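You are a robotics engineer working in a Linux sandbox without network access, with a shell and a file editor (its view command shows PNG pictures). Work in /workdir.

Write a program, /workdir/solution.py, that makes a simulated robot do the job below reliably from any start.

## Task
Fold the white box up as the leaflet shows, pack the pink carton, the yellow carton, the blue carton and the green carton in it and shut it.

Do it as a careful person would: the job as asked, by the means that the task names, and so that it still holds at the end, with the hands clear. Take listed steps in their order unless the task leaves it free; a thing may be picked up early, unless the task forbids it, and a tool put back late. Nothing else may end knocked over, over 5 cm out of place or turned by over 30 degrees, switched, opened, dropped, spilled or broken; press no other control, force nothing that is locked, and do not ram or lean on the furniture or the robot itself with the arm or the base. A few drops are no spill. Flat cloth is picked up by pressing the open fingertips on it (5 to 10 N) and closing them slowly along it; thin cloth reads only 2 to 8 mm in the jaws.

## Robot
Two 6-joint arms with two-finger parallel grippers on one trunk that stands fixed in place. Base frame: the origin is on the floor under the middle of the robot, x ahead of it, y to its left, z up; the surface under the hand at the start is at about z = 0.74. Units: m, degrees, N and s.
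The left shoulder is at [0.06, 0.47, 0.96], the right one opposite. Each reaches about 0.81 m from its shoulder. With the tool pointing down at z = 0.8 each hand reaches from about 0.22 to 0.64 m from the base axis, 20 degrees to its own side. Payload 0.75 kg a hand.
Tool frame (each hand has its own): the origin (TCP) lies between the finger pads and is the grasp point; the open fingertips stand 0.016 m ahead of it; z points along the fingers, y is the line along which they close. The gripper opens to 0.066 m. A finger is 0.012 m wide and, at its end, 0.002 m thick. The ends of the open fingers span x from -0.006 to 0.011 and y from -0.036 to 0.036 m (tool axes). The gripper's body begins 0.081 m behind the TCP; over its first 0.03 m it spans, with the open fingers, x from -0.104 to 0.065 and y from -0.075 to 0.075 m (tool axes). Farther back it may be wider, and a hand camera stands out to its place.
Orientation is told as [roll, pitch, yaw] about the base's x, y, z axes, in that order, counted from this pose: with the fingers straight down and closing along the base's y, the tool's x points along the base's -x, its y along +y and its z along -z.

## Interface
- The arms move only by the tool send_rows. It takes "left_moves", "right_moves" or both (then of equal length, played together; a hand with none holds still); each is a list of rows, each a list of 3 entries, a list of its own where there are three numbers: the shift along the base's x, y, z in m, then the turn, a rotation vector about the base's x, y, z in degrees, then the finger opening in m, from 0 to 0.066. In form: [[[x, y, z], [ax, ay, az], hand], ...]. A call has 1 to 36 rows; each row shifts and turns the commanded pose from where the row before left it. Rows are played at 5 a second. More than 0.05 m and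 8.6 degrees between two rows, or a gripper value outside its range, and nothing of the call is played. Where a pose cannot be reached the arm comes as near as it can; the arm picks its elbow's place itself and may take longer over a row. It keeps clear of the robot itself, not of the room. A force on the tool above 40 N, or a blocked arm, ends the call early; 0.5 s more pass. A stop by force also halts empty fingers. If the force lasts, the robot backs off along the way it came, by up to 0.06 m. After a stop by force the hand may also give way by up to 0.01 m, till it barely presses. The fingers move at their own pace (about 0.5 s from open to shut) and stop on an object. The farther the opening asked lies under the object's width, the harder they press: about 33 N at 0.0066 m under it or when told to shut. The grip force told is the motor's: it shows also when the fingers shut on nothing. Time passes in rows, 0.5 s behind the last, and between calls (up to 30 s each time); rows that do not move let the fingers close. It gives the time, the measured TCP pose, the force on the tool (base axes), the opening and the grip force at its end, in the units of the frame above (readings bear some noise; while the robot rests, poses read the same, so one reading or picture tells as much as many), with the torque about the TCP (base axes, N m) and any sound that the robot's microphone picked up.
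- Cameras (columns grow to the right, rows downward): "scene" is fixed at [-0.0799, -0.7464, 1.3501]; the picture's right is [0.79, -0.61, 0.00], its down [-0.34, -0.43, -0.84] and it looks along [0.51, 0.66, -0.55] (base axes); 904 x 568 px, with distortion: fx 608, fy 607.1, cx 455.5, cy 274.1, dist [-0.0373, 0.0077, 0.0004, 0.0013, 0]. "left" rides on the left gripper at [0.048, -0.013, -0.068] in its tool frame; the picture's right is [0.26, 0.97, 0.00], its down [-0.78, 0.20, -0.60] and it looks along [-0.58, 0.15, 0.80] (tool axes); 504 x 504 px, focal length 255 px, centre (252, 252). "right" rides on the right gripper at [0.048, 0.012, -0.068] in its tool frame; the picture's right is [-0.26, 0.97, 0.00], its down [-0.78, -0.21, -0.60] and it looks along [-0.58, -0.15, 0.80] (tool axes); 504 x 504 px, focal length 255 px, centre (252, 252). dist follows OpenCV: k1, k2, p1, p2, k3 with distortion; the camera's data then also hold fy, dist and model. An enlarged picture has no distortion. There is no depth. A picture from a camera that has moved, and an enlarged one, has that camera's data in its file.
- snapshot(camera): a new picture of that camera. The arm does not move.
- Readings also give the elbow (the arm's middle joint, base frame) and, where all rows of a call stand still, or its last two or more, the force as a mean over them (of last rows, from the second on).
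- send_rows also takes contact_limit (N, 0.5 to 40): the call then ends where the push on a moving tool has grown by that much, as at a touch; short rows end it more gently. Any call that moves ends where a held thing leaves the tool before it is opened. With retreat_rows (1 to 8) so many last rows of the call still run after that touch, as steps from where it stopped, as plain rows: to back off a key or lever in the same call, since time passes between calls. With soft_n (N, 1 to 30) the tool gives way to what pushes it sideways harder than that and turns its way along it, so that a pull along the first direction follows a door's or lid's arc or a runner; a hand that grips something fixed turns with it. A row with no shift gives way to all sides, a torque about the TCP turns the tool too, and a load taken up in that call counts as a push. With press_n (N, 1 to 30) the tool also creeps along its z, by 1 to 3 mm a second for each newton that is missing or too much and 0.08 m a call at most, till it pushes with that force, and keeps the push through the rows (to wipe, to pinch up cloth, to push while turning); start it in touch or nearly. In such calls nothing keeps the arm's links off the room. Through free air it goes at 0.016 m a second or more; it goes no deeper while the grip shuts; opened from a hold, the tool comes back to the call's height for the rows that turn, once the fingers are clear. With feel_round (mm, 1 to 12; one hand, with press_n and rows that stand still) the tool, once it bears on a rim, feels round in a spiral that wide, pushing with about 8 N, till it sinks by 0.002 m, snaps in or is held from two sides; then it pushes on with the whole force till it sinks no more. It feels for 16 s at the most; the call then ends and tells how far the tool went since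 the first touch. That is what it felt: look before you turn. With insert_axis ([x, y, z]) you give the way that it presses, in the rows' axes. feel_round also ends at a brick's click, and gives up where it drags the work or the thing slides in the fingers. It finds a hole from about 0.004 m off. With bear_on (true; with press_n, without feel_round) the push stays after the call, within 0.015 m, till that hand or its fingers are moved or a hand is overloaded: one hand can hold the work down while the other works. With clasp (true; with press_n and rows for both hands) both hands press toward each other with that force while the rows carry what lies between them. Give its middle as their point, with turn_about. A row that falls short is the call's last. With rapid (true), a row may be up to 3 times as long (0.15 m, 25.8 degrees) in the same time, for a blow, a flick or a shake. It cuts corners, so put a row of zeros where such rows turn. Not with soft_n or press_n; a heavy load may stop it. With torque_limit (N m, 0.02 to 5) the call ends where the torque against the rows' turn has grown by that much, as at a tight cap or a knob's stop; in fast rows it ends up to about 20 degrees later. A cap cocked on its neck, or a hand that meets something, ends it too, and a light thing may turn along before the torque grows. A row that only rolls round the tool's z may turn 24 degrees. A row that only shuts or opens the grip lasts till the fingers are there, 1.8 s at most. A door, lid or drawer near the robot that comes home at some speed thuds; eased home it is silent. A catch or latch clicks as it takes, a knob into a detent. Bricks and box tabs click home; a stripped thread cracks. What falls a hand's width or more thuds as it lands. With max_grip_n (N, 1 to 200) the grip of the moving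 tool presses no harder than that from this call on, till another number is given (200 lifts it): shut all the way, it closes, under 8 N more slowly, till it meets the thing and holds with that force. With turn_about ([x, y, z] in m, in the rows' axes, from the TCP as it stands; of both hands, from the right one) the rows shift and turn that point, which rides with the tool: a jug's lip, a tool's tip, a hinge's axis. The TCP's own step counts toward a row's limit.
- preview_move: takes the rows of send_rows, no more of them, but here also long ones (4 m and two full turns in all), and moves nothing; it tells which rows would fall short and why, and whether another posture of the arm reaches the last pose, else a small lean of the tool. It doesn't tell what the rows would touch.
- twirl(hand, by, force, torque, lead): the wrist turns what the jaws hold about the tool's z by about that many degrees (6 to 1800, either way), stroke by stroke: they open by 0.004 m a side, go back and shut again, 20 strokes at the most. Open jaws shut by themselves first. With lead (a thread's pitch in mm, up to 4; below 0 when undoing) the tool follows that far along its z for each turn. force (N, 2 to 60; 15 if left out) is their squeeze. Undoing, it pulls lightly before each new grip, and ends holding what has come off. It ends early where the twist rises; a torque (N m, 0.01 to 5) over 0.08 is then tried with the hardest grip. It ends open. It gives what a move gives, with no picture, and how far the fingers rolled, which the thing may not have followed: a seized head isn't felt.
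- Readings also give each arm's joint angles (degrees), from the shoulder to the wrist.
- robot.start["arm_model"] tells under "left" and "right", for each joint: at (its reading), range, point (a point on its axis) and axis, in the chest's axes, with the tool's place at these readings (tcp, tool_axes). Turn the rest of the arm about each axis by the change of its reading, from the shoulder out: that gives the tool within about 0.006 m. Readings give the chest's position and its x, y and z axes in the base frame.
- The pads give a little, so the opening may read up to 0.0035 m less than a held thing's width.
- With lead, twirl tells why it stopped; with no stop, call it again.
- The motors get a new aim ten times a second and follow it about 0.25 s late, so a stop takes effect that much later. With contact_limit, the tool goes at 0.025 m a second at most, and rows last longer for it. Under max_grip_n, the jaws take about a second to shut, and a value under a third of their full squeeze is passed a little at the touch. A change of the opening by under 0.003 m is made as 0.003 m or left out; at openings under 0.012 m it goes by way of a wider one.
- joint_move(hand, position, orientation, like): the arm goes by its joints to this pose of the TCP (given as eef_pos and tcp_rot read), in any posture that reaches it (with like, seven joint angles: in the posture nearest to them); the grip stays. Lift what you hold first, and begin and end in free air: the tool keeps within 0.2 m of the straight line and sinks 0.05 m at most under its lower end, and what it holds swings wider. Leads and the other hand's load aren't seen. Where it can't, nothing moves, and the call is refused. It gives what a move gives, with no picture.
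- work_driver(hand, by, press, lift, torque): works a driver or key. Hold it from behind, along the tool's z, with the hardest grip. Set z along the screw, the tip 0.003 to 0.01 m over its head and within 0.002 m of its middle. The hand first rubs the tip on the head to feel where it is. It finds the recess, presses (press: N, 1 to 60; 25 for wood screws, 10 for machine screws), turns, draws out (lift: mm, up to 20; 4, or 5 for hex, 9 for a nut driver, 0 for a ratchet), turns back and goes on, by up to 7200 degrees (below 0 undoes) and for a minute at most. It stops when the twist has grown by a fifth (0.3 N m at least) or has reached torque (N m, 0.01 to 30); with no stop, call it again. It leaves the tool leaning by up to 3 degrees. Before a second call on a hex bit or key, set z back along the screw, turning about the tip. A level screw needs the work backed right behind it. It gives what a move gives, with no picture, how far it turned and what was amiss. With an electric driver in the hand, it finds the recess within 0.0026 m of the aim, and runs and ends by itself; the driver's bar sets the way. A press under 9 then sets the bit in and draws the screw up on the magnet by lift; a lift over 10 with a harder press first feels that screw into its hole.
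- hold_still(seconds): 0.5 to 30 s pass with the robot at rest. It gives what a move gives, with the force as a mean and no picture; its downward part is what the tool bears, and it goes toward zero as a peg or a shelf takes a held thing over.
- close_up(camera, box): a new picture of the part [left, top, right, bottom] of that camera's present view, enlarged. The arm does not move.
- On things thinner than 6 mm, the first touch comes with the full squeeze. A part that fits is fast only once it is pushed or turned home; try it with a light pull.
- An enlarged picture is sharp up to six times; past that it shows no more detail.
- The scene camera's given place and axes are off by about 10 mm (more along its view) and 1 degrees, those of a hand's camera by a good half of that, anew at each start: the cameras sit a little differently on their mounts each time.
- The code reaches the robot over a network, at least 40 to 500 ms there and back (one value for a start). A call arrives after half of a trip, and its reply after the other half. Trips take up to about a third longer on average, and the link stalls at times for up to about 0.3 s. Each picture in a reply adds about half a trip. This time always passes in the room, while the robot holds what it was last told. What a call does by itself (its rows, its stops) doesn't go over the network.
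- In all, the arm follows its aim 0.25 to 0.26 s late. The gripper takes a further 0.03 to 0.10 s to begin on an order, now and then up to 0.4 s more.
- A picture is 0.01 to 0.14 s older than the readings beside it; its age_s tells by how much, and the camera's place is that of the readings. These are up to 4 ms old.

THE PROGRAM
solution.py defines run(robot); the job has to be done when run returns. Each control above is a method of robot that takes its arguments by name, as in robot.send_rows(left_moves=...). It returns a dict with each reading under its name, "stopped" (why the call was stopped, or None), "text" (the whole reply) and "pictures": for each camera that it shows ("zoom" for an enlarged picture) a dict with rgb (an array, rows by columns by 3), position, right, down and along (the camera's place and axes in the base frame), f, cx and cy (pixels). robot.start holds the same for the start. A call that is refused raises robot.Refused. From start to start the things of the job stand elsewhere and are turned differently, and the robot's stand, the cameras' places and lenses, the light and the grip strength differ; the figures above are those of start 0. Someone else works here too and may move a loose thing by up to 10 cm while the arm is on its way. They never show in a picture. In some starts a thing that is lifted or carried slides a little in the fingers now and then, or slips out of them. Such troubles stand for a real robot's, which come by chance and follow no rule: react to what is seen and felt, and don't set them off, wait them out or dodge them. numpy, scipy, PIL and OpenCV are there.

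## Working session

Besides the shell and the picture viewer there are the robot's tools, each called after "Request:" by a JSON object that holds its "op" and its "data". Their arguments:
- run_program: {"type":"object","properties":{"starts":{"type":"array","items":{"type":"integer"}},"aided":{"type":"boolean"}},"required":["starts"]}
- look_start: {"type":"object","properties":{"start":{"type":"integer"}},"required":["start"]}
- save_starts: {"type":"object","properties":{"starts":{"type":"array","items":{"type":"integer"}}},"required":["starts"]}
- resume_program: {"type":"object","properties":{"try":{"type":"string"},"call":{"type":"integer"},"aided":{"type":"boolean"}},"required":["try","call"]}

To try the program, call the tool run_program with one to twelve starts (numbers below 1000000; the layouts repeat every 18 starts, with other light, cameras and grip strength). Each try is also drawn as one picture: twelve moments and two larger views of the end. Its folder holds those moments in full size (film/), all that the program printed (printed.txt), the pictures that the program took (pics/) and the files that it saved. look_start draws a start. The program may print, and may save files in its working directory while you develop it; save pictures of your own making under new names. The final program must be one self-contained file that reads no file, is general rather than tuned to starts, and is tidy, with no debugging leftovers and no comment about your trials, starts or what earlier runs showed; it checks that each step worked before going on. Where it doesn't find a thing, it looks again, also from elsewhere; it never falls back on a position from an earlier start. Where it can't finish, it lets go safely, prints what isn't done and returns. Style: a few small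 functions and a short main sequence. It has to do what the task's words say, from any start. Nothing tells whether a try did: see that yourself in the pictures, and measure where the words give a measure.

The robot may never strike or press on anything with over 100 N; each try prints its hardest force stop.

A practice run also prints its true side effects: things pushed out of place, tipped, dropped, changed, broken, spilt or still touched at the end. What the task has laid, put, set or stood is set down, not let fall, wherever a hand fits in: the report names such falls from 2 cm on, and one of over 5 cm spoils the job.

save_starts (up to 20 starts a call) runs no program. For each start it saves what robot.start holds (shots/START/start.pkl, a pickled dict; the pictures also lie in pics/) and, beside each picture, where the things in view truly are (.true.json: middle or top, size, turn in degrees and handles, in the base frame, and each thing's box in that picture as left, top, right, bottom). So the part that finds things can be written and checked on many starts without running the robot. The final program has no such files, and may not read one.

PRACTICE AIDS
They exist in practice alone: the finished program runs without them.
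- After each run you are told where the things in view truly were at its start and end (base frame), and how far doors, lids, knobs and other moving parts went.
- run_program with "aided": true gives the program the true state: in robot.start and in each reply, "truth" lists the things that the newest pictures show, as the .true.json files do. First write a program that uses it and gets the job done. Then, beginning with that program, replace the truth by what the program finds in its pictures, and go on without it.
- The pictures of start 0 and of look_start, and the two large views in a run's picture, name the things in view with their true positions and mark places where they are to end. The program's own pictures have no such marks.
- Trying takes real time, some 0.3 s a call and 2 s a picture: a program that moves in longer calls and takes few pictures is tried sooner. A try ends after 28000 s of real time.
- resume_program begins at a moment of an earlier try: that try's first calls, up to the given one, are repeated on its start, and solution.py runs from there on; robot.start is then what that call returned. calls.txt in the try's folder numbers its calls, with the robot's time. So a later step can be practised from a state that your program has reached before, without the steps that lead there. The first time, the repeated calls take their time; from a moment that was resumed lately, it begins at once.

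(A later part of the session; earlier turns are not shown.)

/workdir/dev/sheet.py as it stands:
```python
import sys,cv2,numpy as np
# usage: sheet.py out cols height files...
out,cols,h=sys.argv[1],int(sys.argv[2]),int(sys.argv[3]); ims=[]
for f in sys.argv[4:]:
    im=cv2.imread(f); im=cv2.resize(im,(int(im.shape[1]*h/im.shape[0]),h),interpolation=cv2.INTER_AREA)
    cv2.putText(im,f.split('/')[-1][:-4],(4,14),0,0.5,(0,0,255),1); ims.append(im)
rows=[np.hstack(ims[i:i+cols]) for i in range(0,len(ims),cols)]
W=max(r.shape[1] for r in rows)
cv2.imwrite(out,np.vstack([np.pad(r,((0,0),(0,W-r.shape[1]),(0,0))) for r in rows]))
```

```bash
cd /workdir; python3 dev/lg.py 077_start15 "^P\d|^look.* ok " | cut -c1-150 | head -150
```

```text
077_start15
FOLD_FLAP t62 left side
peel t74 o [42.1 32.3] i [-9.8 3.6] l -28.9 F [3 3 23] g 59.3/6
peel t91 o [39.9 29.8] i [-8. 3.8] l -28.5 F [-7 -4 31] g 54.6/8
sw64/140/36 t118 o [32.6 28.1] i [-8.8 3.8] l -30.5 F [6 1 25] g 48.0/8
sw132/140/35 t142 o [-5.4 9.8] i [-15.9 3.7] l -29.9 F [8 3 20] g 12.1/4
sw137/140/34 t166 o [-13.4 15.9] i [-37. 3.8] l -27.2 F [7 1 23] g 26.5/3
FOLD_FLAP t174 right side
peel t186 o [34.7 42.6] i [-2.2 5.1] l -45.5 F [4 -1 25] g 52.6/5
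peel t207 o [26.2 37.1] i [-5.6 5.] l -45.3 F [3 0 16] g 45.2/4
STOP t210 stopped in row 1 (right hand): the held thing left the tool; the commanded [] r [278.9 -244.3 761.] [1.4 0.4 2.]
sw127/140/35 t237 o [-5.4 11.7] i [-12.4 4.4] l -46.1 F [8 0 28] g 10.1/0
sw134/140/29 t263 o [-14.6 18.5] i [-41.7 3.9] l -28.4 F [10 5 27] g 30.8/0
FOLD_EAR t274 left front ear
SLIDE_BOX t274 [390.9 -180. 183.6] -> [350. -230. 180.]
ear t317 err [-2.7 4.8 -0.6] [-0.2 -0.2 -2.4] F [-5.1 -1. 1.1] 18.5 g 5.1/12 fw=-1 lfe=149 ls=70 rfe=-1 rs=77 [349 -229 743] -180.0
FOLD_EAR t334 right front ear
SLIDE_BOX t334 [350. -229.1 179.6] -> [410. -210. 180.]
ear t373 err [4. -2.8 0.9] [-0.3 -0.1 0.7] F [1.5 0.3 -1.9] 20.5 g 3.1/12 rbe=-1 rfe=156 rs=76 [409 -213 742] -180.0
FOLD_EAR t389 left back ear
ear t414 err [1.1 -1.5 0.4] [0.5 -0. 1.8] F [-7. -4.3 1.7] 18.2 g 4.7/12 lbe=152 ls=68 rs=77 [410 -212 742] -179.0
FOLD_EAR t430 right back ear
ear t455 err [2.4 1.6 2.] [0.8 -0.6 -0.6] F [1.5 1.8 8.6] 16.7 g 2.7/12 rbe=157 rs=74 [409 -212 741] -179.0
FOLD_FLAP t471 inner wall
peel t482 o [32.1 38.4] i [-2.6 4.1] l -44.7 F [4 -5 14] g 48.8/0
peel t502 o [32.4 41.4] i [-5.2 4.1] l -44.7 F [2 -2 20] g 53.0/8
peel t521 o [27.7 37.1] i [-5.5 4.2] l -44.7 F [3 -3 19] g 46.8/8
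sw125/106/32 t548 o [-0.1 7.8] i [-4. 3.9] l -44.7 F [-1 0 22] g 5.5/0
RAISE_FRONT_WALL t560
SLIDE_BOX t560 [406.4 -211.8 179.5] -> [290. -130. 180.]
lift t603 o [41.2 80.7] i [38.9 80.7] l -1 F [5 2 -4] g 2/12 fw=46 iw=42 rs=76 wt=4 [291 -130 741] -180.0
f87 t613 o [3.5 45.2] i [-31.6 100.9] l 58 F [3 1 1] g 66/0 fw=87 iw=60 lfe=89 [291 -130 741] -180.0
RAISE_FRONT_WALL t626
f87 t639 o [4.4 44.] i [-30.9 99.7] l 58 F [4 1 1] g 66/0 fw=87 lfe=89 [291 -130 741] -180.0
LOCK_FRONT_WALL t652
SLIDE_BOX t652 [292.2 -130.9 180.] -> [320. -90. 180.]
f87 t695 o [5.5 45.4] i [-29.5 101.2] l 58 F [2 0 1] g 66/0 fw=85 lfe=88 ls=74 [320 -88 741] -180.0
58/0 t697 o [4. 46.7] i [-29.8 76.3] l 41 F [2 2 2] g 45/0 fw=87 iw=65 lfe=90 [320 -88 741] -180.0
78/0 t699 o [3.2 51.7] i [-37.5 70.7] l 25 F [7 4 6] g 45/0 fw=92 iw=68 lfe=99 ls=75 rfe=97 wt=6 [320 -88 741] -180.0
98/0 t701 o [2.1 60.3] i [-41.2 66.4] l 8 F [12 6 14] g 44/0 iw=74 lfe=100 ls=76 rfe=98 wt=8 [321 -88 741] 180.0
88/7 t702 o [2.4 52.2] i [-41. 64.8] l 16 F [-3 -3 7] g 45/1 iw=77 rs=77 [321 -88 741] 180.0
90/11 t703 o [2.3 52.2] i [-41.2 63.2] l 14 F [6 3 13] g 45/0 iw=80 ls=77 wt=6 [321 -88 741] 180.0
93/15 t704 o [3.4 52.2] i [-41.1 62.1] l 13 F [1 -1 18] g 46/2 iw=82 [321 -88 741] 180.0
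94/19 t705 o [3.7 52.6] i [-41.1 61.2] l 11 F [2 0 18] g 46/2 iw=84 [321 -88 741] 180.0
95/23 t706 o [3.7 52.6] i [-41.2 60.5] l 10 F [2 0 20] g 46/2 iw=85 ls=78 rbe=88 rs=78 [321 -88 741] 180.0
96/23 t707 o [3.8 52.9] i [-41.2 59.9] l 9 F [3 0 21] g 46/2 iw=86 [321 -88 741] 180.0
97/23 t708 o [4. 52.8] i [-41.2 59.4] l 8 F [2 0 21] g 46/2 [320 -88 741] 180.0
98/23 t709 o [4.1 52.9] i [-41.1 59.] l 8 F [3 1 21] g 46/2 iw=88 [320 -88 741] 180.0
99/23 t710 o [4.2 52.8] i [-41. 58.4] l 7 F [3 1 21] g 46/2 iw=88 ls=80 [320 -88 741] 180.0
99/23 t711 o [4.2 53.2] i [-40.8 57.8] l 6 F [3 1 21] g 45/1 iw=90 rfe=97 rs=79 [320 -88 741] 180.0
100/23 t712 o [4.2 52.5] i [-40.8 56.8] l 5 F [3 1 21] g 45/0 iw=90 lfe=99 [320 -88 741] 180.0
102/23 t713 o [4.4 52.9] i [-40.7 56.1] l 4 F [3 1 21] g 45/1 iw=92 ls=80 rfe=96 [320 -88 741] 180.0
103/23 t714 o [4.7 53.] i [-40.4 55.4] l 3 F [4 0 20] g 45/1 iw=93 [320 -88 741] 180.0
104/23 t715 o [5.1 52.5] i [-40.1 54.2] l 2 F [3 0 21] g 45/1 iw=96 lfe=98 rfe=95 rs=80 [320 -88 741] 180.0
106/23 t716 o [5.7 52.2] i [-39.5 52.7] l 1 F [2 0 20] g 45/0 fw=91 iw=98 ls=82 rfe=94 [320 -88 741] 179.0
108/23 t718 o [5.9 49.4] i [-38.6 49.7] l 0 F [0 -1 20] g 44/0 iw=103 lfe=96 ls=83 rfe=92 [320 -88 741] 179.0
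113/23 t719 o [4.6 43.3] i [-37.1 43.5] l 0 F [3 0 19] g 42/0 iw=107 lfe=91 rbe=87 rfe=91 rs=82 wt=13 [320 -88 741] 179.0
123/22 t721 o [3.2 36.6] i [-36.1 37.2] l 1 F [-5 -3 16] g 39/2 iw=110 rs=83 wt=19 [320 -88 741] 179.0
132/20 t722 o [1.7 32.1] i [-34.2 32.7] l 1 F [-6 -5 15] g 36/3 fw=89 iw=112 lfe=90 ls=84 rfe=90 wt=24 [320 -88 741] 179.0
139/19 t723 o [1. 28.8] i [-31.8 29.3] l 1 F [-7 -4 13] g 33/3 iw=113 rs=85 wt=28 [320 -88 741] 179.0
PRINT Trying again: the inner wall does not roll in.
LOCK_FRONT_WALL t740
f87 t759 o [2.5 46.2] i [-31.9 102.] l 58 F [2 1 1] g 66/0 fw=81 lfe=87 rfe=88 [318 -87 741] 180.0
58/0 t761 o [2.4 45.9] i [-31.5 75.7] l 41 F [2 2 2] g 45/0 iw=66 [318 -87 741] 180.0
78/0 t763 o [2.4 47.5] i [-38.5 66.7] l 25 F [3 2 2] g 45/0 iw=79 wt=14 [318 -87 741] 180.0
98/0 t765 o [-3.9 55.4] i [-48.5 62.2] l 9 F [4 2 8] g 45/0 fw=90 lfe=91 rfe=101 wt=12 [318 -87 741] 180.0
95/7 t766 o [-2.7 53.9] i [-47.5 62.2] l 10 F [-5 -4 7] g 46/2 fw=89 iw=80 lfe=89 rfe=99 [318 -87 741] 180.0
95/11 t767 o [-0. 54.] i [-45.3 62.4] l 10 F [-2 -2 9] g 46/2 fw=87 iw=82 rfe=96 [318 -87 741] 180.0
94/15 t768 o [-0.9 52.4] i [-46.1 61.] l 11 F [-2 0 17] g 46/3 fw=88 iw=83 rfe=98 [318 -87 741] 180.0
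96/19 t769 o [-1.1 52.8] i [-46.8 60.4] l 9 F [-2 -1 18] g 46/4 rbe=86 rs=78 [318 -87 741] 180.0
97/23 t770 o [-1.3 52.8] i [-47.2 59.7] l 9 F [-1 1 19] g 46/3 iw=84 [318 -87 741] 180.0
98/23 t771 o [-1.1 52.9] i [-47. 59.4] l 8 F [0 -1 19] g 46/3 [318 -87 741] 180.0
99/23 t772 o [-1.2 52.9] i [-47.2 59.] l 8 F [0 -1 21] g 46/4 iw=85 [318 -87 741] 180.0
99/23 t773 o [-1.3 53.2] i [-46.9 58.7] l 7 F [0 0 20] g 46/3 [318 -87 741] 179.0
99/23 t774 o [-1.2 53.1] i [-46.9 58.3] l 7 F [0 0 20] g 46/3 iw=86 rs=80 [318 -87 741] 179.0
100/23 t775 o [-1.1 52.8] i [-46.8 58.] l 6 F [0 0 20] g 46/3 [318 -87 741] 179.0
100/23 t776 o [-0.5 53.2] i [-46.2 57.9] l 6 F [1 0 20] g 46/3 iw=88 rfe=97 [318 -87 741] 179.0
100/23 t777 o [-0.3 52.7] i [-46. 57.3] l 6 F [0 0 18] g 46/3 [318 -87 741] 179.0
101/23 t778 o [-0.2 52.8] i [-46.1 56.9] l 5 F [-1 -2 19] g 46/3 iw=89 [318 -87 741] 179.0
102/23 t779 o [-0.1 52.9] i [-46. 56.5] l 4 F [-1 0 20] g 46/3 rfe=96 [317 -87 741] 179.0
102/23 t780 o [-0.1 52.6] i [-45.9 56.] l 4 F [0 0 20] g 46/3 iw=90 rbe=85 [317 -87 741] 179.0
103/23 t781 o [-0.2 52.4] i [-46.1 55.1] l 3 F [1 1 20] g 46/2 rs=81 [317 -87 741] 179.0
104/23 t782 o [0.1 52.4] i [-45.9 54.4] l 2 F [0 -1 18] g 46/2 iw=93 wt=11 [317 -87 741] 179.0
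105/23 t784 o [-1.4 52.2] i [-45.9 53.3] l 1 F [-5 -3 18] g 44/4 iw=94 [317 -87 741] 179.0
106/23 t785 o [-1.4 51.] i [-45.4 52.1] l 1 F [-1 -1 19] g 44/3 iw=96 [317 -87 741] 179.0
108/23 t786 o [-1.2 49.8] i [-45.3 50.7] l 1 F [-6 -3 18] g 44/3 iw=99 ls=81 [317 -87 741] 179.0
PRINT Trying again: the inner wall does not roll in.
LOCK_FRONT_WALL t804
SLIDE_BOX t804 [314.9 -89.1 179.3] -> [330. -70. 180.]
f87 t834 o [3.3 46.7] i [-31.3 102.4] l 58 F [2 2 1] g 66/0 fw=82 lfe=87 [328 -66 741] -180.0
58/0 t836 o [4.6 44.3] i [-29.5 74.] l 41 F [2 1 2] g 45/0 fw=80 iw=69 [328 -66 741] -180.0
78/0 t838 o [2.7 49.2] i [-38.6 68.5] l 25 F [3 1 2] g 46/0 fw=84 iw=74 rfe=90 wt=12 [328 -66 741] -180.0
98/0 t840 o [-2.8 56.2] i [-47.9 63.] l 9 F [2 2 7] g 46/1 fw=92 iw=75 lfe=99 rfe=102 rs=78 wt=12 [328 -66 741] -180.0
94/7 t841 o [-0.2 53.1] i [-45.3 62.] l 11 F [-5 -3 7] g 46/2 fw=90 iw=79 lfe=96 ls=78 rfe=99 [328 -66 741] -180.0
95/11 t842 o [-1.9 51.7] i [-47.2 60.] l 10 F [0 0 9] g 46/2 fw=91 iw=81 lfe=98 rfe=101 rs=79 [328 -66 741] -180.0
98/15 t843 o [-1. 51.9] i [-47.3 58.6] l 8 F [-5 -3 14] g 47/4 iw=83 ls=79 [328 -66 741] -180.0
99/19 t844 o [-0.4 51.6] i [-46.9 56.9] l 6 F [-3 -2 16] g 47/4 iw=85 rs=80 [328 -66 741] -180.0
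102/23 t845 o [0.1 51.3] i [-46.5 55.1] l 5 F [-5 -2 16] g 47/4 iw=88 ls=80 [328 -66 741] -180.0
104/23 t846 o [-0.3 51.5] i [-45.4 53.4] l 2 F [-5 -3 17] g 45/4 iw=92 lfe=96 rfe=100 rs=82 [328 -66 741] -180.0
106/23 t847 o [0.5 49.9] i [-44.7 50.9] l 1 F [-3 -4 16] g 45/4 iw=96 ls=82 rfe=98 rs=83 [328 -66 741] -180.0
110/23 t848 o [7.6 34.4] i [-36.9 33.8] l -1 F [0 -2 9] g 44/1 fw=89 iw=112 lfe=90 ls=84 rfe=90 rs=84 wt=23 [328 -66 741] -180.0
135/19 t850 o [-0.5 26.2] i [-34. 26.5] l 1 F [-7 -3 11] g 34/3 iw=114 ls=85 rs=85 wt=30 [328 -65 741] -179.0
145/26 t851 o [-1.2 20.4] i [-30.5 20.7] l 1 F [-9 -4 11] g 29/3 iw=115 wt=37 [328 -65 741] -179.0
153/24 t852 o [-1.5 15.2] i [-25.3 15.3] l 0 F [-8 -4 9] g 24/4 iw=117 ls=87 rs=87 wt=45 [328 -65 741] -179.0
162/21 t853 o [2.2 4.] i [-15.3 3.8] l -1 F [-8 -3 2] g 18/3 fw=90 iw=123 wt=52 [328 -64 741] -179.0
g30 t864 o [15.5 3.8] i [-14.5 3.2] l -1 F [-1 1 4] g 30/1 iw=107 wt=69 [329 -62 741] -179.0
right [1.2 0.5 1.7] [0.5 1.9 25.2] 30.595565929745618
g0 t867 o [5.2 3.3] i [-3.4 3.1] l -1 F [-2 1 6] g 9/28 iw=110 [330 -61 742] -178.0
right [1.4 0.1 1.6] [-0.6 -0.3 26.1] 31.029683166121206
SOUND t870 [('heard', 'click, click')]
g20 t870 o [12.6 3.4] i [-8. 2.9] l -1 F [0 1 4] g 21/0 iw=98 ls=89 rs=89 wt=82 [330 -61 741] -178.0
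right [1. -0.5 0.7] [-0.3 -0.8 24.5] 30.96451160625631
second t888 o [308. 210.] i [258.9 209.8] l -0 F [-2 0 0] g 66/0 fw=90 iw=95 wt=84 [330 -61 742] -178.0
FOLD_FLAP t891 left lid wing
peel t902 o [30.9 20.1] i [-14.4 3.2] l -20.4 F [-6 -1 35] g 48.4/0
peel t921 o [36.7 24.4] i [-18.4 3.5] l -20.7 F [1 -1 29] g 58.9/9
peel t940 o [35.9 23.6] i [-16.2 3.6] l -21.0 F [1 1 26] g 55.8/8
peel t958 o [30.4 22.] i [-18.1 3.6] l -20.8 F [-1 0 25] g 51.9/10
peel t976 o [30.8 21.8] i [-17.8 3.5] l -20.7 F [-5 -3 27] g 51.9/10
peel t994 o [29.9 22.4] i [-18.5 3.8] l -21.1 F [-1 -1 29] g 51.9/8
sw50/161/26 t1018 o [32.2 24.2] i [-20.6 3.7] l -21.3 F [1 0 24] g 56.6/7
sw150/161/39 t1045 o [-8.6 8.1] i [-19.1 4.] l -21.4 F [9 1 21] g 11.3/6
sw160/161/25 t1070 o [-19.3 10.3] i [-39.4 3.7] l -18.2 F [1 -2 23] g 21.1/2
sw171/172/32 t1094 o [-31.6 8.1] i [-44.6 3.8] l -18.0 F [7 2 19] g 13.7/0
FOLD_FLAP t1105 right lid wing
SLIDE_BOX t1105 [315.6 -54.5 177.3] -> [330. -50. 196.]
STOP t1132 stopped in row 15 (right hand): the held thing left the tool; the commanded [] r [297.7 -288.8 760.4] [0.2 0.3 5.2]
peel t1132 o [20.6 37.] i [-11.2 4.8] l -45.4 F [0 0 5] g 45.2/0
peel t1154 o [13.1 32.1] i [-14.3 4.9] l -44.9 F [5 1 7] g 38.6/1
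sw157/161/40 t1184 o [-16. 9.9] i [-21.6 3.8] l -47.6 F [13 3 31] g 8.2/15
sw171/172/32 t1212 o [-36.5 8.6] i [-45.3 3.6] l -29.5 F [14 2 30] g 10.1/13
FOLD_FLAP t1223 lid flap
peel t1233 o [22.1 40.5] i [-13.7 4.5] l -45.2 F [3 -1 21] g 50.7/6
sw125/120/40 t1261 o [-6.8 15.1] i [-18.2 3.9] l -44.6 F [2 1 23] g 16.0/0
PACK t1271 pink
carton pink None
carton pink None
carton pink None
carton pink Carton(centre=array([583. , 222.8, 756.5]), yaw=np.float64(114.13278130349698), size=array([56, 38, 22]), misfit=np.float64(0.621969937915
grip t1286 [580.4 227.4 752.6] [-0.9 0.9 -0.9] [-0.7 0.6 2.3] g 37.4/4 (array([582., 222., 760.]), 114.0)
down t1293 [396.1 -58.7 748.7] [0.6 0.6 -2.8] [-1.3 1.5 0.5] g 37.4/4 (array([397., -63., 755.]), 107.0)
carton pink Carton(centre=array([397.7, -62. , 756.5]), yaw=np.float64(107.3335739407417), size=array([56, 38, 22]), misfit=np.float64(0.4466767430792
PACK t1297 yellow
carton yellow Carton(centre=array([501. , 245.2, 756.5]), yaw=np.float64(103.91519330357637), size=array([56, 38, 22]), misfit=np.float64(0.7634532321
grip t1310 [500.8 240.2 751.7] [-1.1 -1.1 -1.8] [-0.3 0.1 4.3] g 37.1/7 (array([500., 244., 760.]), 105.0)
down t1320 [317.1 -83.8 750.7] [-2.2 -0.2 -0.8] [-0.8 2.2 0.9] g 37.1/6 (array([318., -87., 758.]), -72.0)
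carton yellow Carton(centre=array([319.4, -88. , 756.5]), yaw=np.float64(114.01277713379466), size=array([56, 38, 22]), misfit=np.float64(1.5552611910
PACK t1324 blue
carton blue Carton(centre=array([455.1, 173.1, 756.5]), yaw=np.float64(108.0063999096484), size=array([56, 38, 22]), misfit=np.float64(0.8331500392334
grip t1337 [453.6 170. 750.2] [-2.8 0.7 -3.3] [-0.9 0.1 3.8] g 37.1/6 (array([452., 172., 760.]), 108.0)
```

```bash
cd /workdir; python3 dev/lg.py 077_start7 | cut -c1-170 | head -90
```

```text
077_start7
look2 r t1 ok 0.94/155 [287 -184 739 193] e [-0.3 -6.5] -1 
look3 r t10 ok 0.83/219 [299 -183 741 194] e [11.4 -5.] -1 
look4 r t16 ok 0.89/127 [297 -182 740 194] e [9.9 -4.4] -1 
look5 r t20 ok 0.90/115 [298 -182 740 194] e [10.6 -4.7] -1 
look6 r t23 ok 0.89/119 [298 -182 740 193] e [10.7 -4.9] -1 
look9 l t40 ok 0.69/256 [293 -178 740 195] e [5.1 -0.2] 0 
look10 l t43 ok 0.80/275 [292 -177 740 195] e [4.6 0.3] 0 
look11 l t46 ok 0.76/232 [293 -178 740 195] e [5.3 -0.1] -0 
look12 l t50 ok 0.68/199 [293 -178 740 195] e [5.2 -0.1] 0 
FOLD_FLAP t66 left side
look15 r t71 ok 0.94/159 [293 -177 740 195] e [5.5 0.5] 0 
P28 t75 0 1 o [56.6 -0.4] i [-9.3 2.5] l 2.5 F [2 3 21] g 66.0/0
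peel t78 o [45. 28.4] i [-9.1 3.] l -25.1 F [1 2 24] g 59.8/9
look16 r t87 ok 0.72/295 [291 -180 740 194] e [5.6 0.] -0 ls=12/13
look17 r t90 ok 0.94/155 [291 -179 740 195] e [5.2 0.2] -0 
P30 t96 0 1 o [55.4 -0.5] i [-8.9 2.4] l 2.6 F [-3 -2 23] g 64.3/0
peel t98 o [43. 26.8] i [-8.1 3.2] l -24.8 F [-2 -2 29] g 56.3/8
look18 r t108 ok 0.71/291 [291 -179 740 194] e [6.1 0.2] -0 ls=20/20
look19 r t111 ok 0.93/143 [291 -179 740 194] e [6.3 0.1] -0 
P28 t115 0 1 o [55. -0.3] i [-9.2 2.5] l 2.5 F [3 0 21] g 64.3/1
peel t118 o [38.9 25.3] i [-7.6 3.6] l -25.0 F [4 0 19] g 51.3/6
look20 r t127 ok 0.70/248 [288 -179 740 195] e [5.6 0.4] 0 ls=28/27
look21 r t130 ok 0.92/130 [288 -180 740 195] e [5.9 -0.1] 0 
P38 t136 0 1 o [52.3 -0.6] i [-12.9 2.4] l 2.7 F [-3 -2 23] g 65.3/0
sw114/140/33 t150 o [-1.3 8.] i [-12. 3.3] l -24.0 F [4 0 24] g 11.7/8
look22 r t160 ok 0.78/259 [284 -179 740 195] e [5.9 0.5] 0 ls=65/65
look23 r t164 ok 0.89/131 [285 -179 740 195] e [6.2 0.4] 1 
P32 t170 0 1 o [28.5 -0.6] i [-36.8 2.4] l 2.6 F [-2 -1 25] g 65.3/0
sw137/140/34 t178 o [-11.2 14.1] i [-35.3 3.3] l -24.1 F [7 1 22] g 26.4/7
look24 r t187 ok 0.62/243 [281 -180 740 195] e [5.9 0.6] -0 ls=79/79
FOLD_FLAP t187 right side
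SLIDE_BOX t187 [281.9 -180.4 195.8] -> [330. -130. 148.]
look25 r t197 ok 0.90/76 [282 -180 740 195] e [6.7 0.7] -0 
look26 r t212 ok 0.81/164 [319 -142 740 155] e [6.3 -0.3] 0 
SLIDE_BOX t212 [319.3 -142.3 155.3] -> [310. -120. 140.]
look27 r t216 ok 0.90/77 [319 -142 740 155] e [6.7 -0.3] 0 
look28 r t228 ok 0.69/182 [296 -134 740 149] e [4.9 0.5] 0 
SLIDE_BOX t228 [296.9 -134.5 149.] -> [310. -120. 140.]
look29 r t233 ok 0.90/79 [298 -134 740 149] e [6.2 0.3] 0 
look30 r t246 ok 0.68/181 [296 -134 740 148] e [5.6 -0.] -0 
SLIDE_BOX t246 [296.6 -134. 148.9] -> [310. -120. 140.]
look31 r t251 ok 0.90/79 [298 -133 740 149] e [7. 0.5] 0 
look32 r t263 ok 0.68/182 [295 -133 740 148] e [5.8 -0.4] -0 ls=76/76
TIGHT ((96.5, -55), 1) -27
STOP t268 ["row 16 (row 16: the arm would meet the robot's body; short by 0.019 m and 1.0 degrees)"] r [224.9 -24.9 807.5] [0.4 -2.4 2.9]
PRINT Trying again: the right hand cannot get where it is needed.
look33 r t279 ok 0.65/213 [296 -133 740 148] e [6.4 -0.4] -0 
SLIDE_BOX t279 [296.4 -133.4 148.9] -> [310. -120. 140.]
look34 r t288 ok 0.90/78 [297 -133 740 149] e [7.1 -0.7] -0 
look35 r t300 ok 0.69/184 [295 -133 740 148] e [5.9 -0.4] -0 
SLIDE_BOX t300 [295.9 -133.4 148.9] -> [310. -120. 140.]
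look36 r t306 ok 0.90/79 [296 -133 740 149] e [6.6 -0.4] 0 
look37 r t318 ok 0.67/182 [295 -133 740 148] e [5.2 -0.2] -0 
SLIDE_BOX t318 [295.2 -133.2 148.8] -> [310. -120. 140.]
look38 r t323 ok 0.90/82 [296 -133 740 148] e [6.6 0.] -0 
look39 r t335 ok 0.68/182 [296 -132 740 149] e [5.2 0.1] 0 
SLIDE_BOX t335 [296.2 -132.9 149.] -> [310. -120. 140.]
look40 r t340 ok 0.90/80 [297 -133 740 149] e [6.1 -0.5] 0 
look41 r t353 ok 0.68/182 [295 -133 740 148] e [5.7 -0.] -0 
TIGHT ((96.5, -55), 1) -27
STOP t358 ["row 16 (row 16: the arm would meet the robot's body; short by 0.018 m and 1.0 degrees)"] r [225.3 -22.6 807.8] [0.3 -1.1 2.6]
PRINT Trying again: the right hand cannot get where it is needed.
look42 r t370 ok 0.70/172 [296 -133 740 148] e [6.1 -0.4] -0 rs=47/?
SLIDE_BOX t370 [296.1 -133.4 148.8] -> [340. -150. 156.]
look43 r t379 ok 0.90/77 [296 -133 740 148] e [6.7 -0.5] -0 
look44 r t391 ok 0.60/140 [340 -150 740 156] e [5.4 -0.4] -0 
look45 r t396 ok 0.59/90 [339 -149 740 156] e [4.9 0.2] -0 
P23 t402 -55 1 o [42. 2.7] i [-23.4 5.5] l 2.5 F [-1 1 21] g 65.5/0
sw117/140/37 t416 o [6.2 11.2] i [-1.7 3.2] l -45.4 F [11 1 24] g 11.2/0
look46 r t428 ok 0.60/155 [370 -160 740 159] e [4.8 0.2] 0 rs=73/?
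look47 r t434 ok 0.45/90 [370 -160 740 159] e [4.9 0.3] 0 
P20 t438 0 1 o [19.7 2.8] i [-45.8 5.6] l 2.4 F [-2 4 22] g 65.5/0
sw112/140/28 t446 o [-4.8 17.1] i [-31.1 3.] l -28.2 F [11 5 24] g 29.8/0
look48 r t457 ok 0.71/153 [374 -159 740 161] e [5.6 -0.1] 0 rs=89/?
FOLD_EAR t457 left front ear
SLIDE_BOX t457 [374.6 -159.1 161.1] -> [300. -220. 156.]
look49 r t463 FAIL 0.41/145 [375 -159 740 160] e [6.4 -0.3] -0 
PRINT Trying again: the box is not where it was.
look50 r t476 ok 0.73/182 [376 -158 740 160] e [7. 0.2] -0 
SLIDE_BOX t476 [376. -158.8 160.8] -> [300. -210. 156.]
look51 r t484 FAIL 0.41/142 [375 -159 740 160] e [6.2 -0.5] -0 
PRINT Trying again: the box is not where it was.
look52 r t497 ok 0.75/178 [375 -158 740 160] e [6.8 0.2] -0 
SLIDE_BOX t497 [375.8 -158.8 160.8] -> [300. -210. 156.]
look53 r t505 FAIL 0.40/142 [375 -159 740 160] e [6.4 -0.5] -0 
PRINT Trying again: the box is not where it was.
look54 r t516 ok 0.87/77 [376 -158 740 160] e [7.4 0.3] -0 
SLIDE_BOX t516 [376.4 -158.7 160.8] -> [300. -210. 156.]
look55 r t523 FAIL 0.41/144 [375 -159 740 161] e [6.2 -0.1] -0 
```

```bash
cd /workdir; d=runs/077_start7; python3 dev/sheet.py pics/s.png 4 400 $d/look026.jpg $d/look028.jpg $d/look042.jpg $d/look046.jpg $d/look048.jpg $d/look049.jpg $d/look031.jpg $d/look044.jpg; ls $d/film
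```

```text
00_0s.png
01_29s.png
02_58s.png
03_84s.png
04_108s.png
05_134s.png
06_180s.png
07_233s.png
08_291s.png
09_365s.png
10_451s.png
11_542s.png
```

View /workdir/pics/s.png

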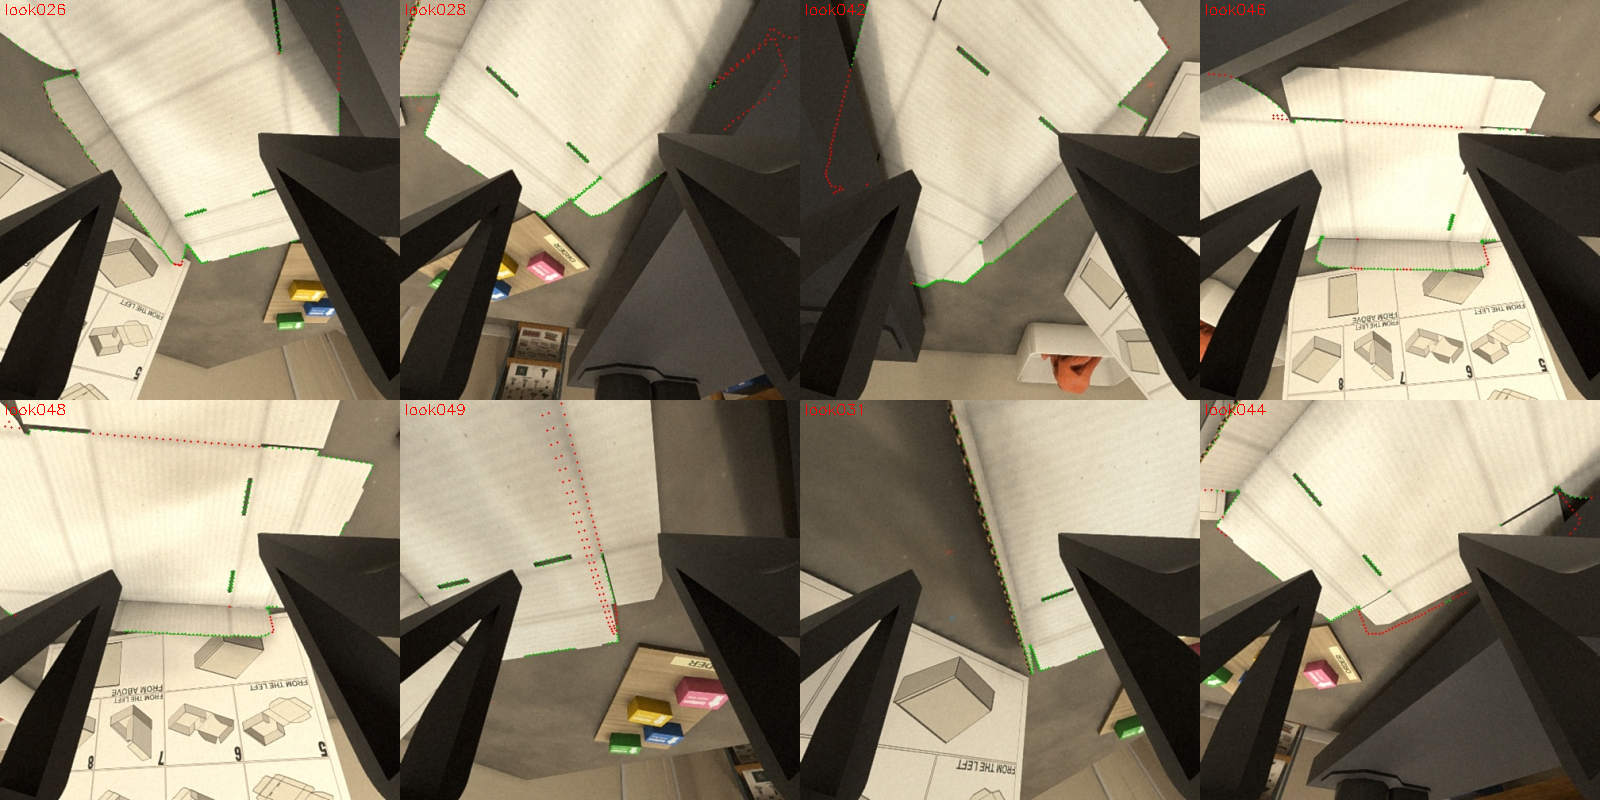

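View /workdir/runs/077_start7/film.png

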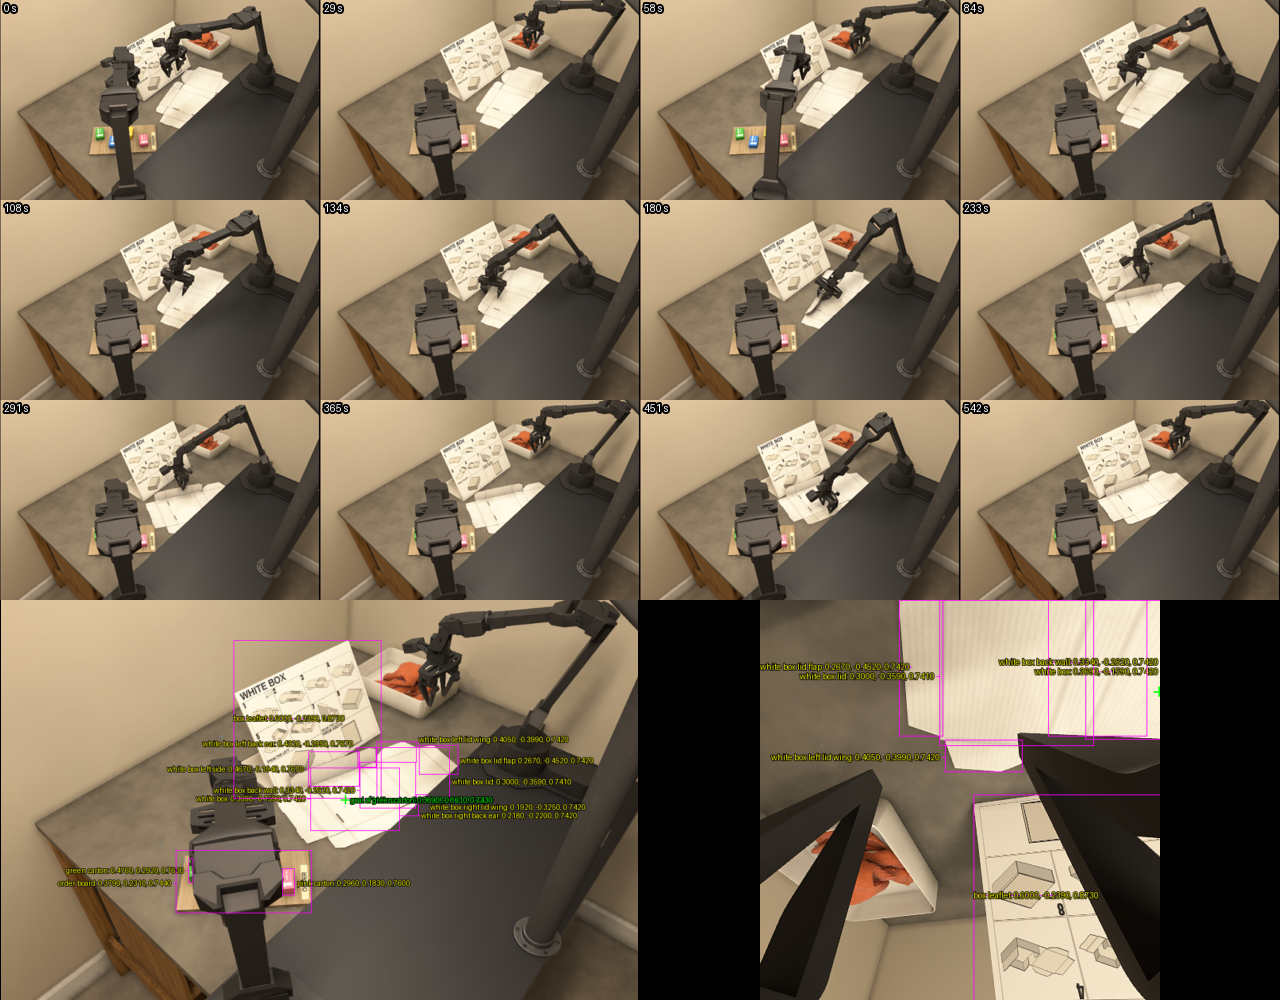

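```bash
cd /workdir; for s in 15 0 12; do python3 dev/lg.py 077_start$s | cut -c1-190 | awk '/SHUT_LID/{f=1} f' | head -12; done; for s in 0 12; do echo; python3 dev/lg.py 077_start$s "^P\d|^look.* ok |^carton|^\d+/\d+ |^grip|^down|^PACK|^ear" | cut -c1-110 | awk '/SHUT_LID/{exit} 1'; done
```

```text
SHUT_LID t1381
SLIDE_BOX t1381 [347.6 -40.9 197.7] -> [370. -140. 188.]
look114 r t1390 ok 0.71/141 [346 -40 739 197] e [1.6 -1.2] -0 
look115 r t1401 ok 0.87/177 [369 -134 739 188] e [1.7 -0.5] 0 fw=90/90
look116 l t1413 ok 0.89/112 [368 -133 739 188] e [0.7 0.3] 0 
pin [-2.6 4. 14.2] [-2.3 1.5 -3.4]
look117 r t1425 ok 0.70/116 [369 -135 739 188] e [1.4 -0.5] 0 
STOP t1431 ['row 5 (row 5: joint 6 at its end (1 is at the shoulder); short by 0.006 m and 2.0 degrees)'] r [410.2 -412.4 819.8] [0.4 -1. -2.5]
PRINT Not done: the right hand cannot get where it is needed.
Trying again: the inner wall does not roll in.
Trying again: the inner wall does not roll in.
Not done: the right hand cannot get where it is needed.
SHUT_LID t1314
SLIDE_BOX t1314 [357.5 -43.4 187.3] -> [380. -140. 188.]
look110 r t1322 ok 0.78/47 [358 -42 740 187] e [0.7 -3.8] -1 
look111 r t1333 ok 0.81/183 [382 -139 740 187] e [-2.2 -4.] -1 
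look112 l t1344 ok 0.89/103 [384 -138 740 187] e [-1. -3.6] -0 
pin [-1.6 3.3 14.3] [-3.3 1.6 -3.4]
look113 r t1355 ok 0.69/107 [383 -139 740 187] e [-1.8 -3.7] -1 
STOP t1361 ['row 6 (row 6: joint 6 at its end (1 is at the shoulder); short by 0.015 m and 4.0 degrees)'] r [418.6 -416.1 823.6] [-0.4 -0.7 -2.9]
PRINT Not done: the right hand cannot get where it is needed.
Trying again: the inner wall does not roll in.
Not done: the right hand cannot get where it is needed.
SHUT_LID t1439
SLIDE_BOX t1439 [299.2 -91.7 180.6] -> [330. -120. 180.]
look125 r t1448 ok 0.72/45 [300 -91 740 180] e [7.5 -2.1] -0 
look126 r t1457 ok 0.82/148 [330 -118 740 179] e [5.8 -2.4] -0 
look127 l t1468 ok 0.77/113 [329 -118 740 180] e [4.6 -2.1] 0 
pin [-2.1 4.8 14.8] [-3.2 3.2 -4.5]
look128 r t1480 ok 0.70/114 [329 -118 740 179] e [4.6 -1.6] -0 
STOP t1485 ['row 4 (row 4: joint 6 at its end (1 is at the shoulder); short by 0.012 m and 4.0 degrees)'] r [330.7 -404.8 805.8] [1.1 0.4 -3.7]
PRINT Not done: the right hand cannot get where it is needed.
STOP t1495 ['row 6 (row 6: joint 6 at its end (1 is at the shoulder); short by 0.012 m and 1.0 degrees)'] r [341.7 -409.9 851.] [-0.1 0.3 -2.1]
STOP t1499 ['row 8 (row 8: joint 6 at its end (1 is at the shoulder); short by 0.012 m and 1.0 degrees)'] r [349.7 -418. 918.3] [0.7 0.7 -1.5]
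Trying again: the left hand cannot get where it is needed.

077_start0
FOLD_FLAP t58 left side
peel t69 o [46.6 24.4] i [-12.2 2.7] l -20.2 F [1 1 24] g 62.7/9
peel t86 o [45.7 22.7] i [-6.6 2.7] l -20.9 F [0 1 26] g 56.0/8
peel t104 o [43.8 23.1] i [-8.8 3.1] l -20.8 F [0 -3 20] g 56.3/6
peel t125 o [39.9 21.6] i [-10.8 2.6] l -20.6 F [1 3 24] g 54.1/10
sw57/140/32 t149 o [35.4 21.2] i [-13.7 2.6] l -20.8 F [1 0 27] g 52.5/6
sw61/140/35 t172 o [33.1 20.1] i [-13.1 2.6] l -20.8 F [0 1 25] g 49.4/8
sw136/140/32 t196 o [-2.8 6.2] i [-12. 2.7] l -21.0 F [2 -1 26] g 9.9/6
sw133/140/33 t222 o [-6.9 10.9] i [-31.4 2.8] l -18.4 F [8 3 22] g 25.8/5
FOLD_FLAP t230 right side
peel t246 o [33.6 39.9] i [-2.9 3.8] l -44.6 F [1 -2 18] g 51.4/0
peel t268 o [31.1 38.2] i [-3.2 4.2] l -44.8 F [2 -2 18] g 48.3/4
sw125/140/42 t298 o [-1.6 8.7] i [-6.6 3.6] l -45.8 F [8 2 28] g 7.2/0
sw135/140/32 t324 o [-13.1 16.8] i [-38.4 3.5] l -27.8 F [6 6 26] g 28.6/4
FOLD_EAR t334 left front ear
SLIDE_BOX t334 [415.6 -194.8 156.8] -> [360. -230. 156.]
FOLD_EAR t396 right front ear
SLIDE_BOX t396 [365. -230.2 155.9] -> [380. -190. 172.]
FOLD_EAR t453 left back ear
FOLD_EAR t494 right back ear
SLIDE_BOX t494 [381.5 -192.1 172.1] -> [400. -190. 180.]
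FOLD_FLAP t557 inner wall
peel t569 o [31.5 40.3] i [-5.8 3.4] l -44.7 F [2 -1 22] g 52.5/9
peel t589 o [26.2 35.7] i [-7.2 3.2] l -44.2 F [5 -5 23] g 46.6/9
sw126/106/33 t617 o [-1.5 6.1] i [-5.1 3.2] l -39.2 F [-1 1 23] g 4.6/1
RAISE_FRONT_WALL t628
SLIDE_BOX t628 [397.3 -197.2 180.1] -> [340. -90. 180.]
lift t674 o [39.3 81.4] i [37.1 81.3] l -0 F [4 3 -4] g 2/14 fw=49 iw=40 ls=71 wt=3 [340 -86 741] -179.0
f87 t683 o [5.6 44.4] i [-29.8 100.1] l 58 F [5 0 0] g 66/0 fw=87 iw=61 lfe=92 [340 -85 741] -179.0
LOCK_FRONT_WALL t695
SLIDE_BOX t695 [338.2 -88.4 180.6] -> [350. -60. 172.]
TIGHT 0 1
f87 t722 o [4.8 46.9] i [-30.4 102.6] l 58 F [4 3 1] g 66/0 fw=87 lfe=93 ls=70 [351 -60 741] 173.0
PRINT Trying again: the inner wall does not roll in.
LOCK_FRONT_WALL t765
TIGHT 0 -2
f87 t782 o [1.3 46.4] i [-33.8 102.2] l 58 F [3 2 2] g 66/0 fw=75 wt=4 [350 -61 741] 173.0
g30 t820 o [15.4 2.8] i [-14.8 2.4] l -1 F [-6 -3 8] g 30/1 iw=108 wt=69 [350 -54 741] 173.0
right [0.1 -1. 0.8] [2.1 4.1 28.8] 37.43686967321223
g0 t823 o [5.5 2.5] i [-3.1 2.4] l -1 F [-3 1 9] g 9/24 iw=109 wt=71 [353 -52 741] 175.0
right [0. -1.4 0.6] [0.9 2.3 22.1] 35.537223962512826
SOUND t825 [('heard', 'click, click')]
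g20 t825 o [13.6 2.7] i [-5.9 2.3] l -1 F [0 2 8] g 20/0 iw=98 ls=89 rs=89 wt=81 [352 -52 741] 175.0
right [-0.2 -2. -0.6] [1.5 3.5 25.1] 37.79467548030749
second t844 o [296.7 209.5] i [241.8 209.3] l -0 F [-1 -1 0] g 66/0 fw=90 iw=90 wt=90 [352 -53 742] 174.0
FOLD_FLAP t849 left lid wing
peel t860 o [37.9 24.2] i [-17.1 3.2] l -20.9 F [-2 -2 28] g 58.9/10
peel t877 o [34.3 22.3] i [-16.4 3.3] l -20.6 F [-2 -2 31] g 54.1/8
peel t895 o [31.7 20.9] i [-15.2 3.2] l -20.7 F [-5 -5 29] g 50.2/2
peel t912 o [29.5 20.2] i [-16.5 3.] l -20.5 F [-2 -3 28] g 49.1/1
sw160/161/39 t949 o [-12. 7.3] i [-22.8 3.1] l -21.1 F [9 2 21] g 11.5/7
sw164/172/33 t972 o [-20.9 9.2] i [-38.7 3.4] l -18.1 F [2 2 25] g 18.7/17
FOLD_FLAP t981 right lid wing
SLIDE_BOX t981 [337.7 -49.8 172.1] -> [360. -50. 188.]
peel t1012 o [20.6 36.9] i [-12.6 4.2] l -44.5 F [-1 -1 10] g 46.7/0
peel t1034 o [20. 35.8] i [-12.2 3.8] l -44.7 F [-1 -4 16] g 45.4/0
peel t1056 o [22.5 38.9] i [-11.8 4.3] l -45.2 F [4 -1 21] g 48.8/6
sw153/161/36 t1088 o [-9.9 8.2] i [-14.1 3.6] l -48.2 F [14 3 30] g 6.2/17
sw160/161/35 t1111 o [-24.1 12.] i [-40.7 2.9] l -28.7 F [9 2 30] g 18.9/0
FOLD_FLAP t1122 lid flap
peel t1133 o [23.4 38.2] i [-10.5 4.] l -45.3 F [5 4 18] g 48.2/3
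STOP t1136 stopped in row 1 (right hand): the held thing left the tool; the commanded [] r [392.9 -346. 760.8]
sw82/120/43 t1166 o [17.2 31.9] i [-9.6 3.7] l -46.4 F [12 -3 29] g 38.9/10
sw122/120/44 t1192 o [-7.2 15.8] i [-23.3 3.2] l -38.2 F [0 1 29] g 20.5/0

077_start12
FOLD_FLAP t70 left side
peel t81 o [43.1 32.8] i [-9.5 3.6] l -29.0 F [-4 -1 31] g 60.1/8
peel t98 o [39.9 29.4] i [-5.9 3.8] l -29.1 F [5 1 16] g 52.4/6
sw67/140/35 t127 o [30.7 28.8] i [-11.7 3.7] l -30.6 F [6 1 23] g 49.3/5
sw141/140/38 t152 o [-8.2 10.1] i [-19.3 3.8] l -29.8 F [11 3 20] g 12.8/3
sw136/140/36 t176 o [-13.6 16.8] i [-39.1 3.7] l -27.2 F [2 0 26] g 28.6/3
FOLD_FLAP t184 right side
peel t202 o [29.4 38.6] i [-5.5 4.1] l -44.6 F [-2 0 17] g 49.1/0
peel t227 o [34.3 40.5] i [-1.2 4.4] l -45.5 F [4 -1 18] g 50.6/3
peel t249 o [30.2 37.5] i [-2.3 4.6] l -45.4 F [4 0 17] g 46.2/10
sw137/140/44 t283 o [-5.5 8.6] i [-9.9 3.8] l -47.7 F [10 1 28] g 6.6/3
FOLD_EAR t295 left front ear
FOLD_EAR t336 right front ear
SLIDE_BOX t336 [380.3 -277.3 190.1] -> [400. -280. 188.]
FOLD_EAR t389 left back ear
FOLD_EAR t430 right back ear
FOLD_FLAP t469 inner wall
peel t480 o [32.8 40.9] i [-4.8 4.1] l -44.4 F [2 -1 20] g 52.6/9
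peel t502 o [29.1 36.5] i [-4.3 4.] l -44.3 F [1 -1 20] g 46.6/8
sw110/106/34 t529 o [0.9 6.7] i [-4.5 3.7] l -28.9 F [2 -2 21] g 6.2/0
RAISE_FRONT_WALL t541
SLIDE_BOX t541 [403.2 -290.6 188.] -> [300. -160. 196.]
lift t583 o [40.7 81.6] i [38.5 81.6] l -0 F [7 1 -4] g 2/14 fw=47 iw=43 wt=1 [305 -162 741] -165.0
f87 t593 o [9. 42.2] i [-27. 97.7] l 57 F [10 1 2] g 66/1 fw=79 iw=58 wt=-9 [305 -162 741] -165.0
LOCK_FRONT_WALL t606
SLIDE_BOX t606 [311.5 -163.9 194.4] -> [320. -100. 180.]
TIGHT 0 1
f87 t644 o [7.5 44.3] i [-28.2 99.8] l 57 F [5 1 1] g 66/1 fw=82 [315 -98 741] -179.0
PRINT Trying again: the inner wall does not roll in.
LOCK_FRONT_WALL t689
TIGHT 0 2
f87 t708 o [3.6 48.3] i [-31.5 104.1] l 58 F [2 1 1] g 66/0 fw=86 lfe=88 rfe=89 [312 -99 741] -180.0
PRINT Trying again: the inner wall does not roll in.
LOCK_FRONT_WALL t753
TIGHT 0 1
f87 t773 o [2.6 46.7] i [-32.4 102.6] l 58 F [3 1 1] g 66/0 fw=79 rfe=88 [308 -100 741] 179.0
PRINT Trying again: the inner wall does not roll in.
LOCK_FRONT_WALL t817
SLIDE_BOX t817 [309.1 -103.3 178.6] -> [320. -90. 180.]
f87 t848 o [4.5 46.] i [-30.8 101.8] l 58 F [3 1 0] g 66/0 fw=76 ls=77 [315 -90 741] -180.0
SOUND t881 [('heard', 'click, click')]
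g30 t883 o [18.3 3.8] i [-11.8 3.3] l -1 F [2 3 5] g 30/0 iw=97 ls=89 rs=89 wt=82 [313 -86 741] -180.0
right [0.6 -1.4 -0.8] [1.5 3.6 25.8] 40.34485521325454
second t900 o [334.5 208.4] i [283.8 208.1] l -0 F [-1 -1 0] g 66/0 wt=89 [313 -86 742] -180.0
FOLD_FLAP t904 left lid wing
peel t915 o [34.6 22.1] i [-16.9 2.8] l -20.5 F [-4 -3 28] g 55.0/0
peel t933 o [37.2 23.9] i [-16.7 3.5] l -20.7 F [3 -1 19] g 57.6/9
peel t951 o [34.4 22.4] i [-16.8 3.1] l -20.7 F [-2 -2 29] g 54.8/8
peel t969 o [30.2 21.4] i [-18. 3.1] l -20.8 F [-5 -3 34] g 51.5/8
sw115/161/33 t995 o [-2.3 9.9] i [-18.9 3.5] l -21.2 F [6 1 20] g 17.8/6
sw161/161/29 t1018 o [-18. 9.3] i [-37.1 3.1] l -17.8 F [1 -3 23] g 20.0/8
sw172/172/32 t1041 o [-32.9 7.6] i [-46.3 3.3] l -17.9 F [7 2 17] g 14.1/0
FOLD_FLAP t1052 right lid wing
SLIDE_BOX t1052 [313.3 -83.9 177.5] -> [360. -130. 188.]
peel t1077 o [20.6 37.3] i [-12.9 4.2] l -44.7 F [1 0 11] g 47.1/0
peel t1098 o [22.5 39.1] i [-11. 4.7] l -45.7 F [7 -1 23] g 48.0/4
STOP t1122 stopped in row 9 (right hand): the held thing left the tool; the commanded [] r [311.2 -363.1 746.9
sw108/161/39 t1122 o [-8.6 9.] i [-12.8 4.5] l -46.7 F [-1 0 7] g 6.2/4
sw161/161/37 t1146 o [-25.5 12.] i [-40.8 3.3] l -29.6 F [13 1 31] g 17.6/0
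sw169/170/33 t1171 o [-30.8 8.8] i [-40.6 3.5] l -28.5 F [9 -1 26] g 11.2/0
FOLD_FLAP t1182 lid flap
peel t1195 o [25.8 37.1] i [-6.5 4.2] l -45.5 F [5 5 19] g 46.2/6
sw73/120/41 t1228 o [18.7 37.7] i [-13.2 4.3] l -46.3 F [10 2 28] g 46.2/8
sw126/120/44 t1257 o [-7.8 16.2] i [-20.6 3.6] l -44.4 F [2 4 24] g 18.0/0
SLIDE_BOX t1268 [360.8 -135.7 186.8] -> [300. -90. 180.]
STOP t1327 ["row 7 (row 7: the arm would meet the robot's body; short by 0.008 m and 0.0 degrees)"] l [257.8 -
PRINT Trying again: the left hand cannot get where it is needed.
STOP t1406 ["row 6 (row 6: the arm would meet the robot's body; short by 0.003 m and 0.0 degrees)"] l [257.7 -
PRINT Trying again: the left hand cannot get where it is needed.
```

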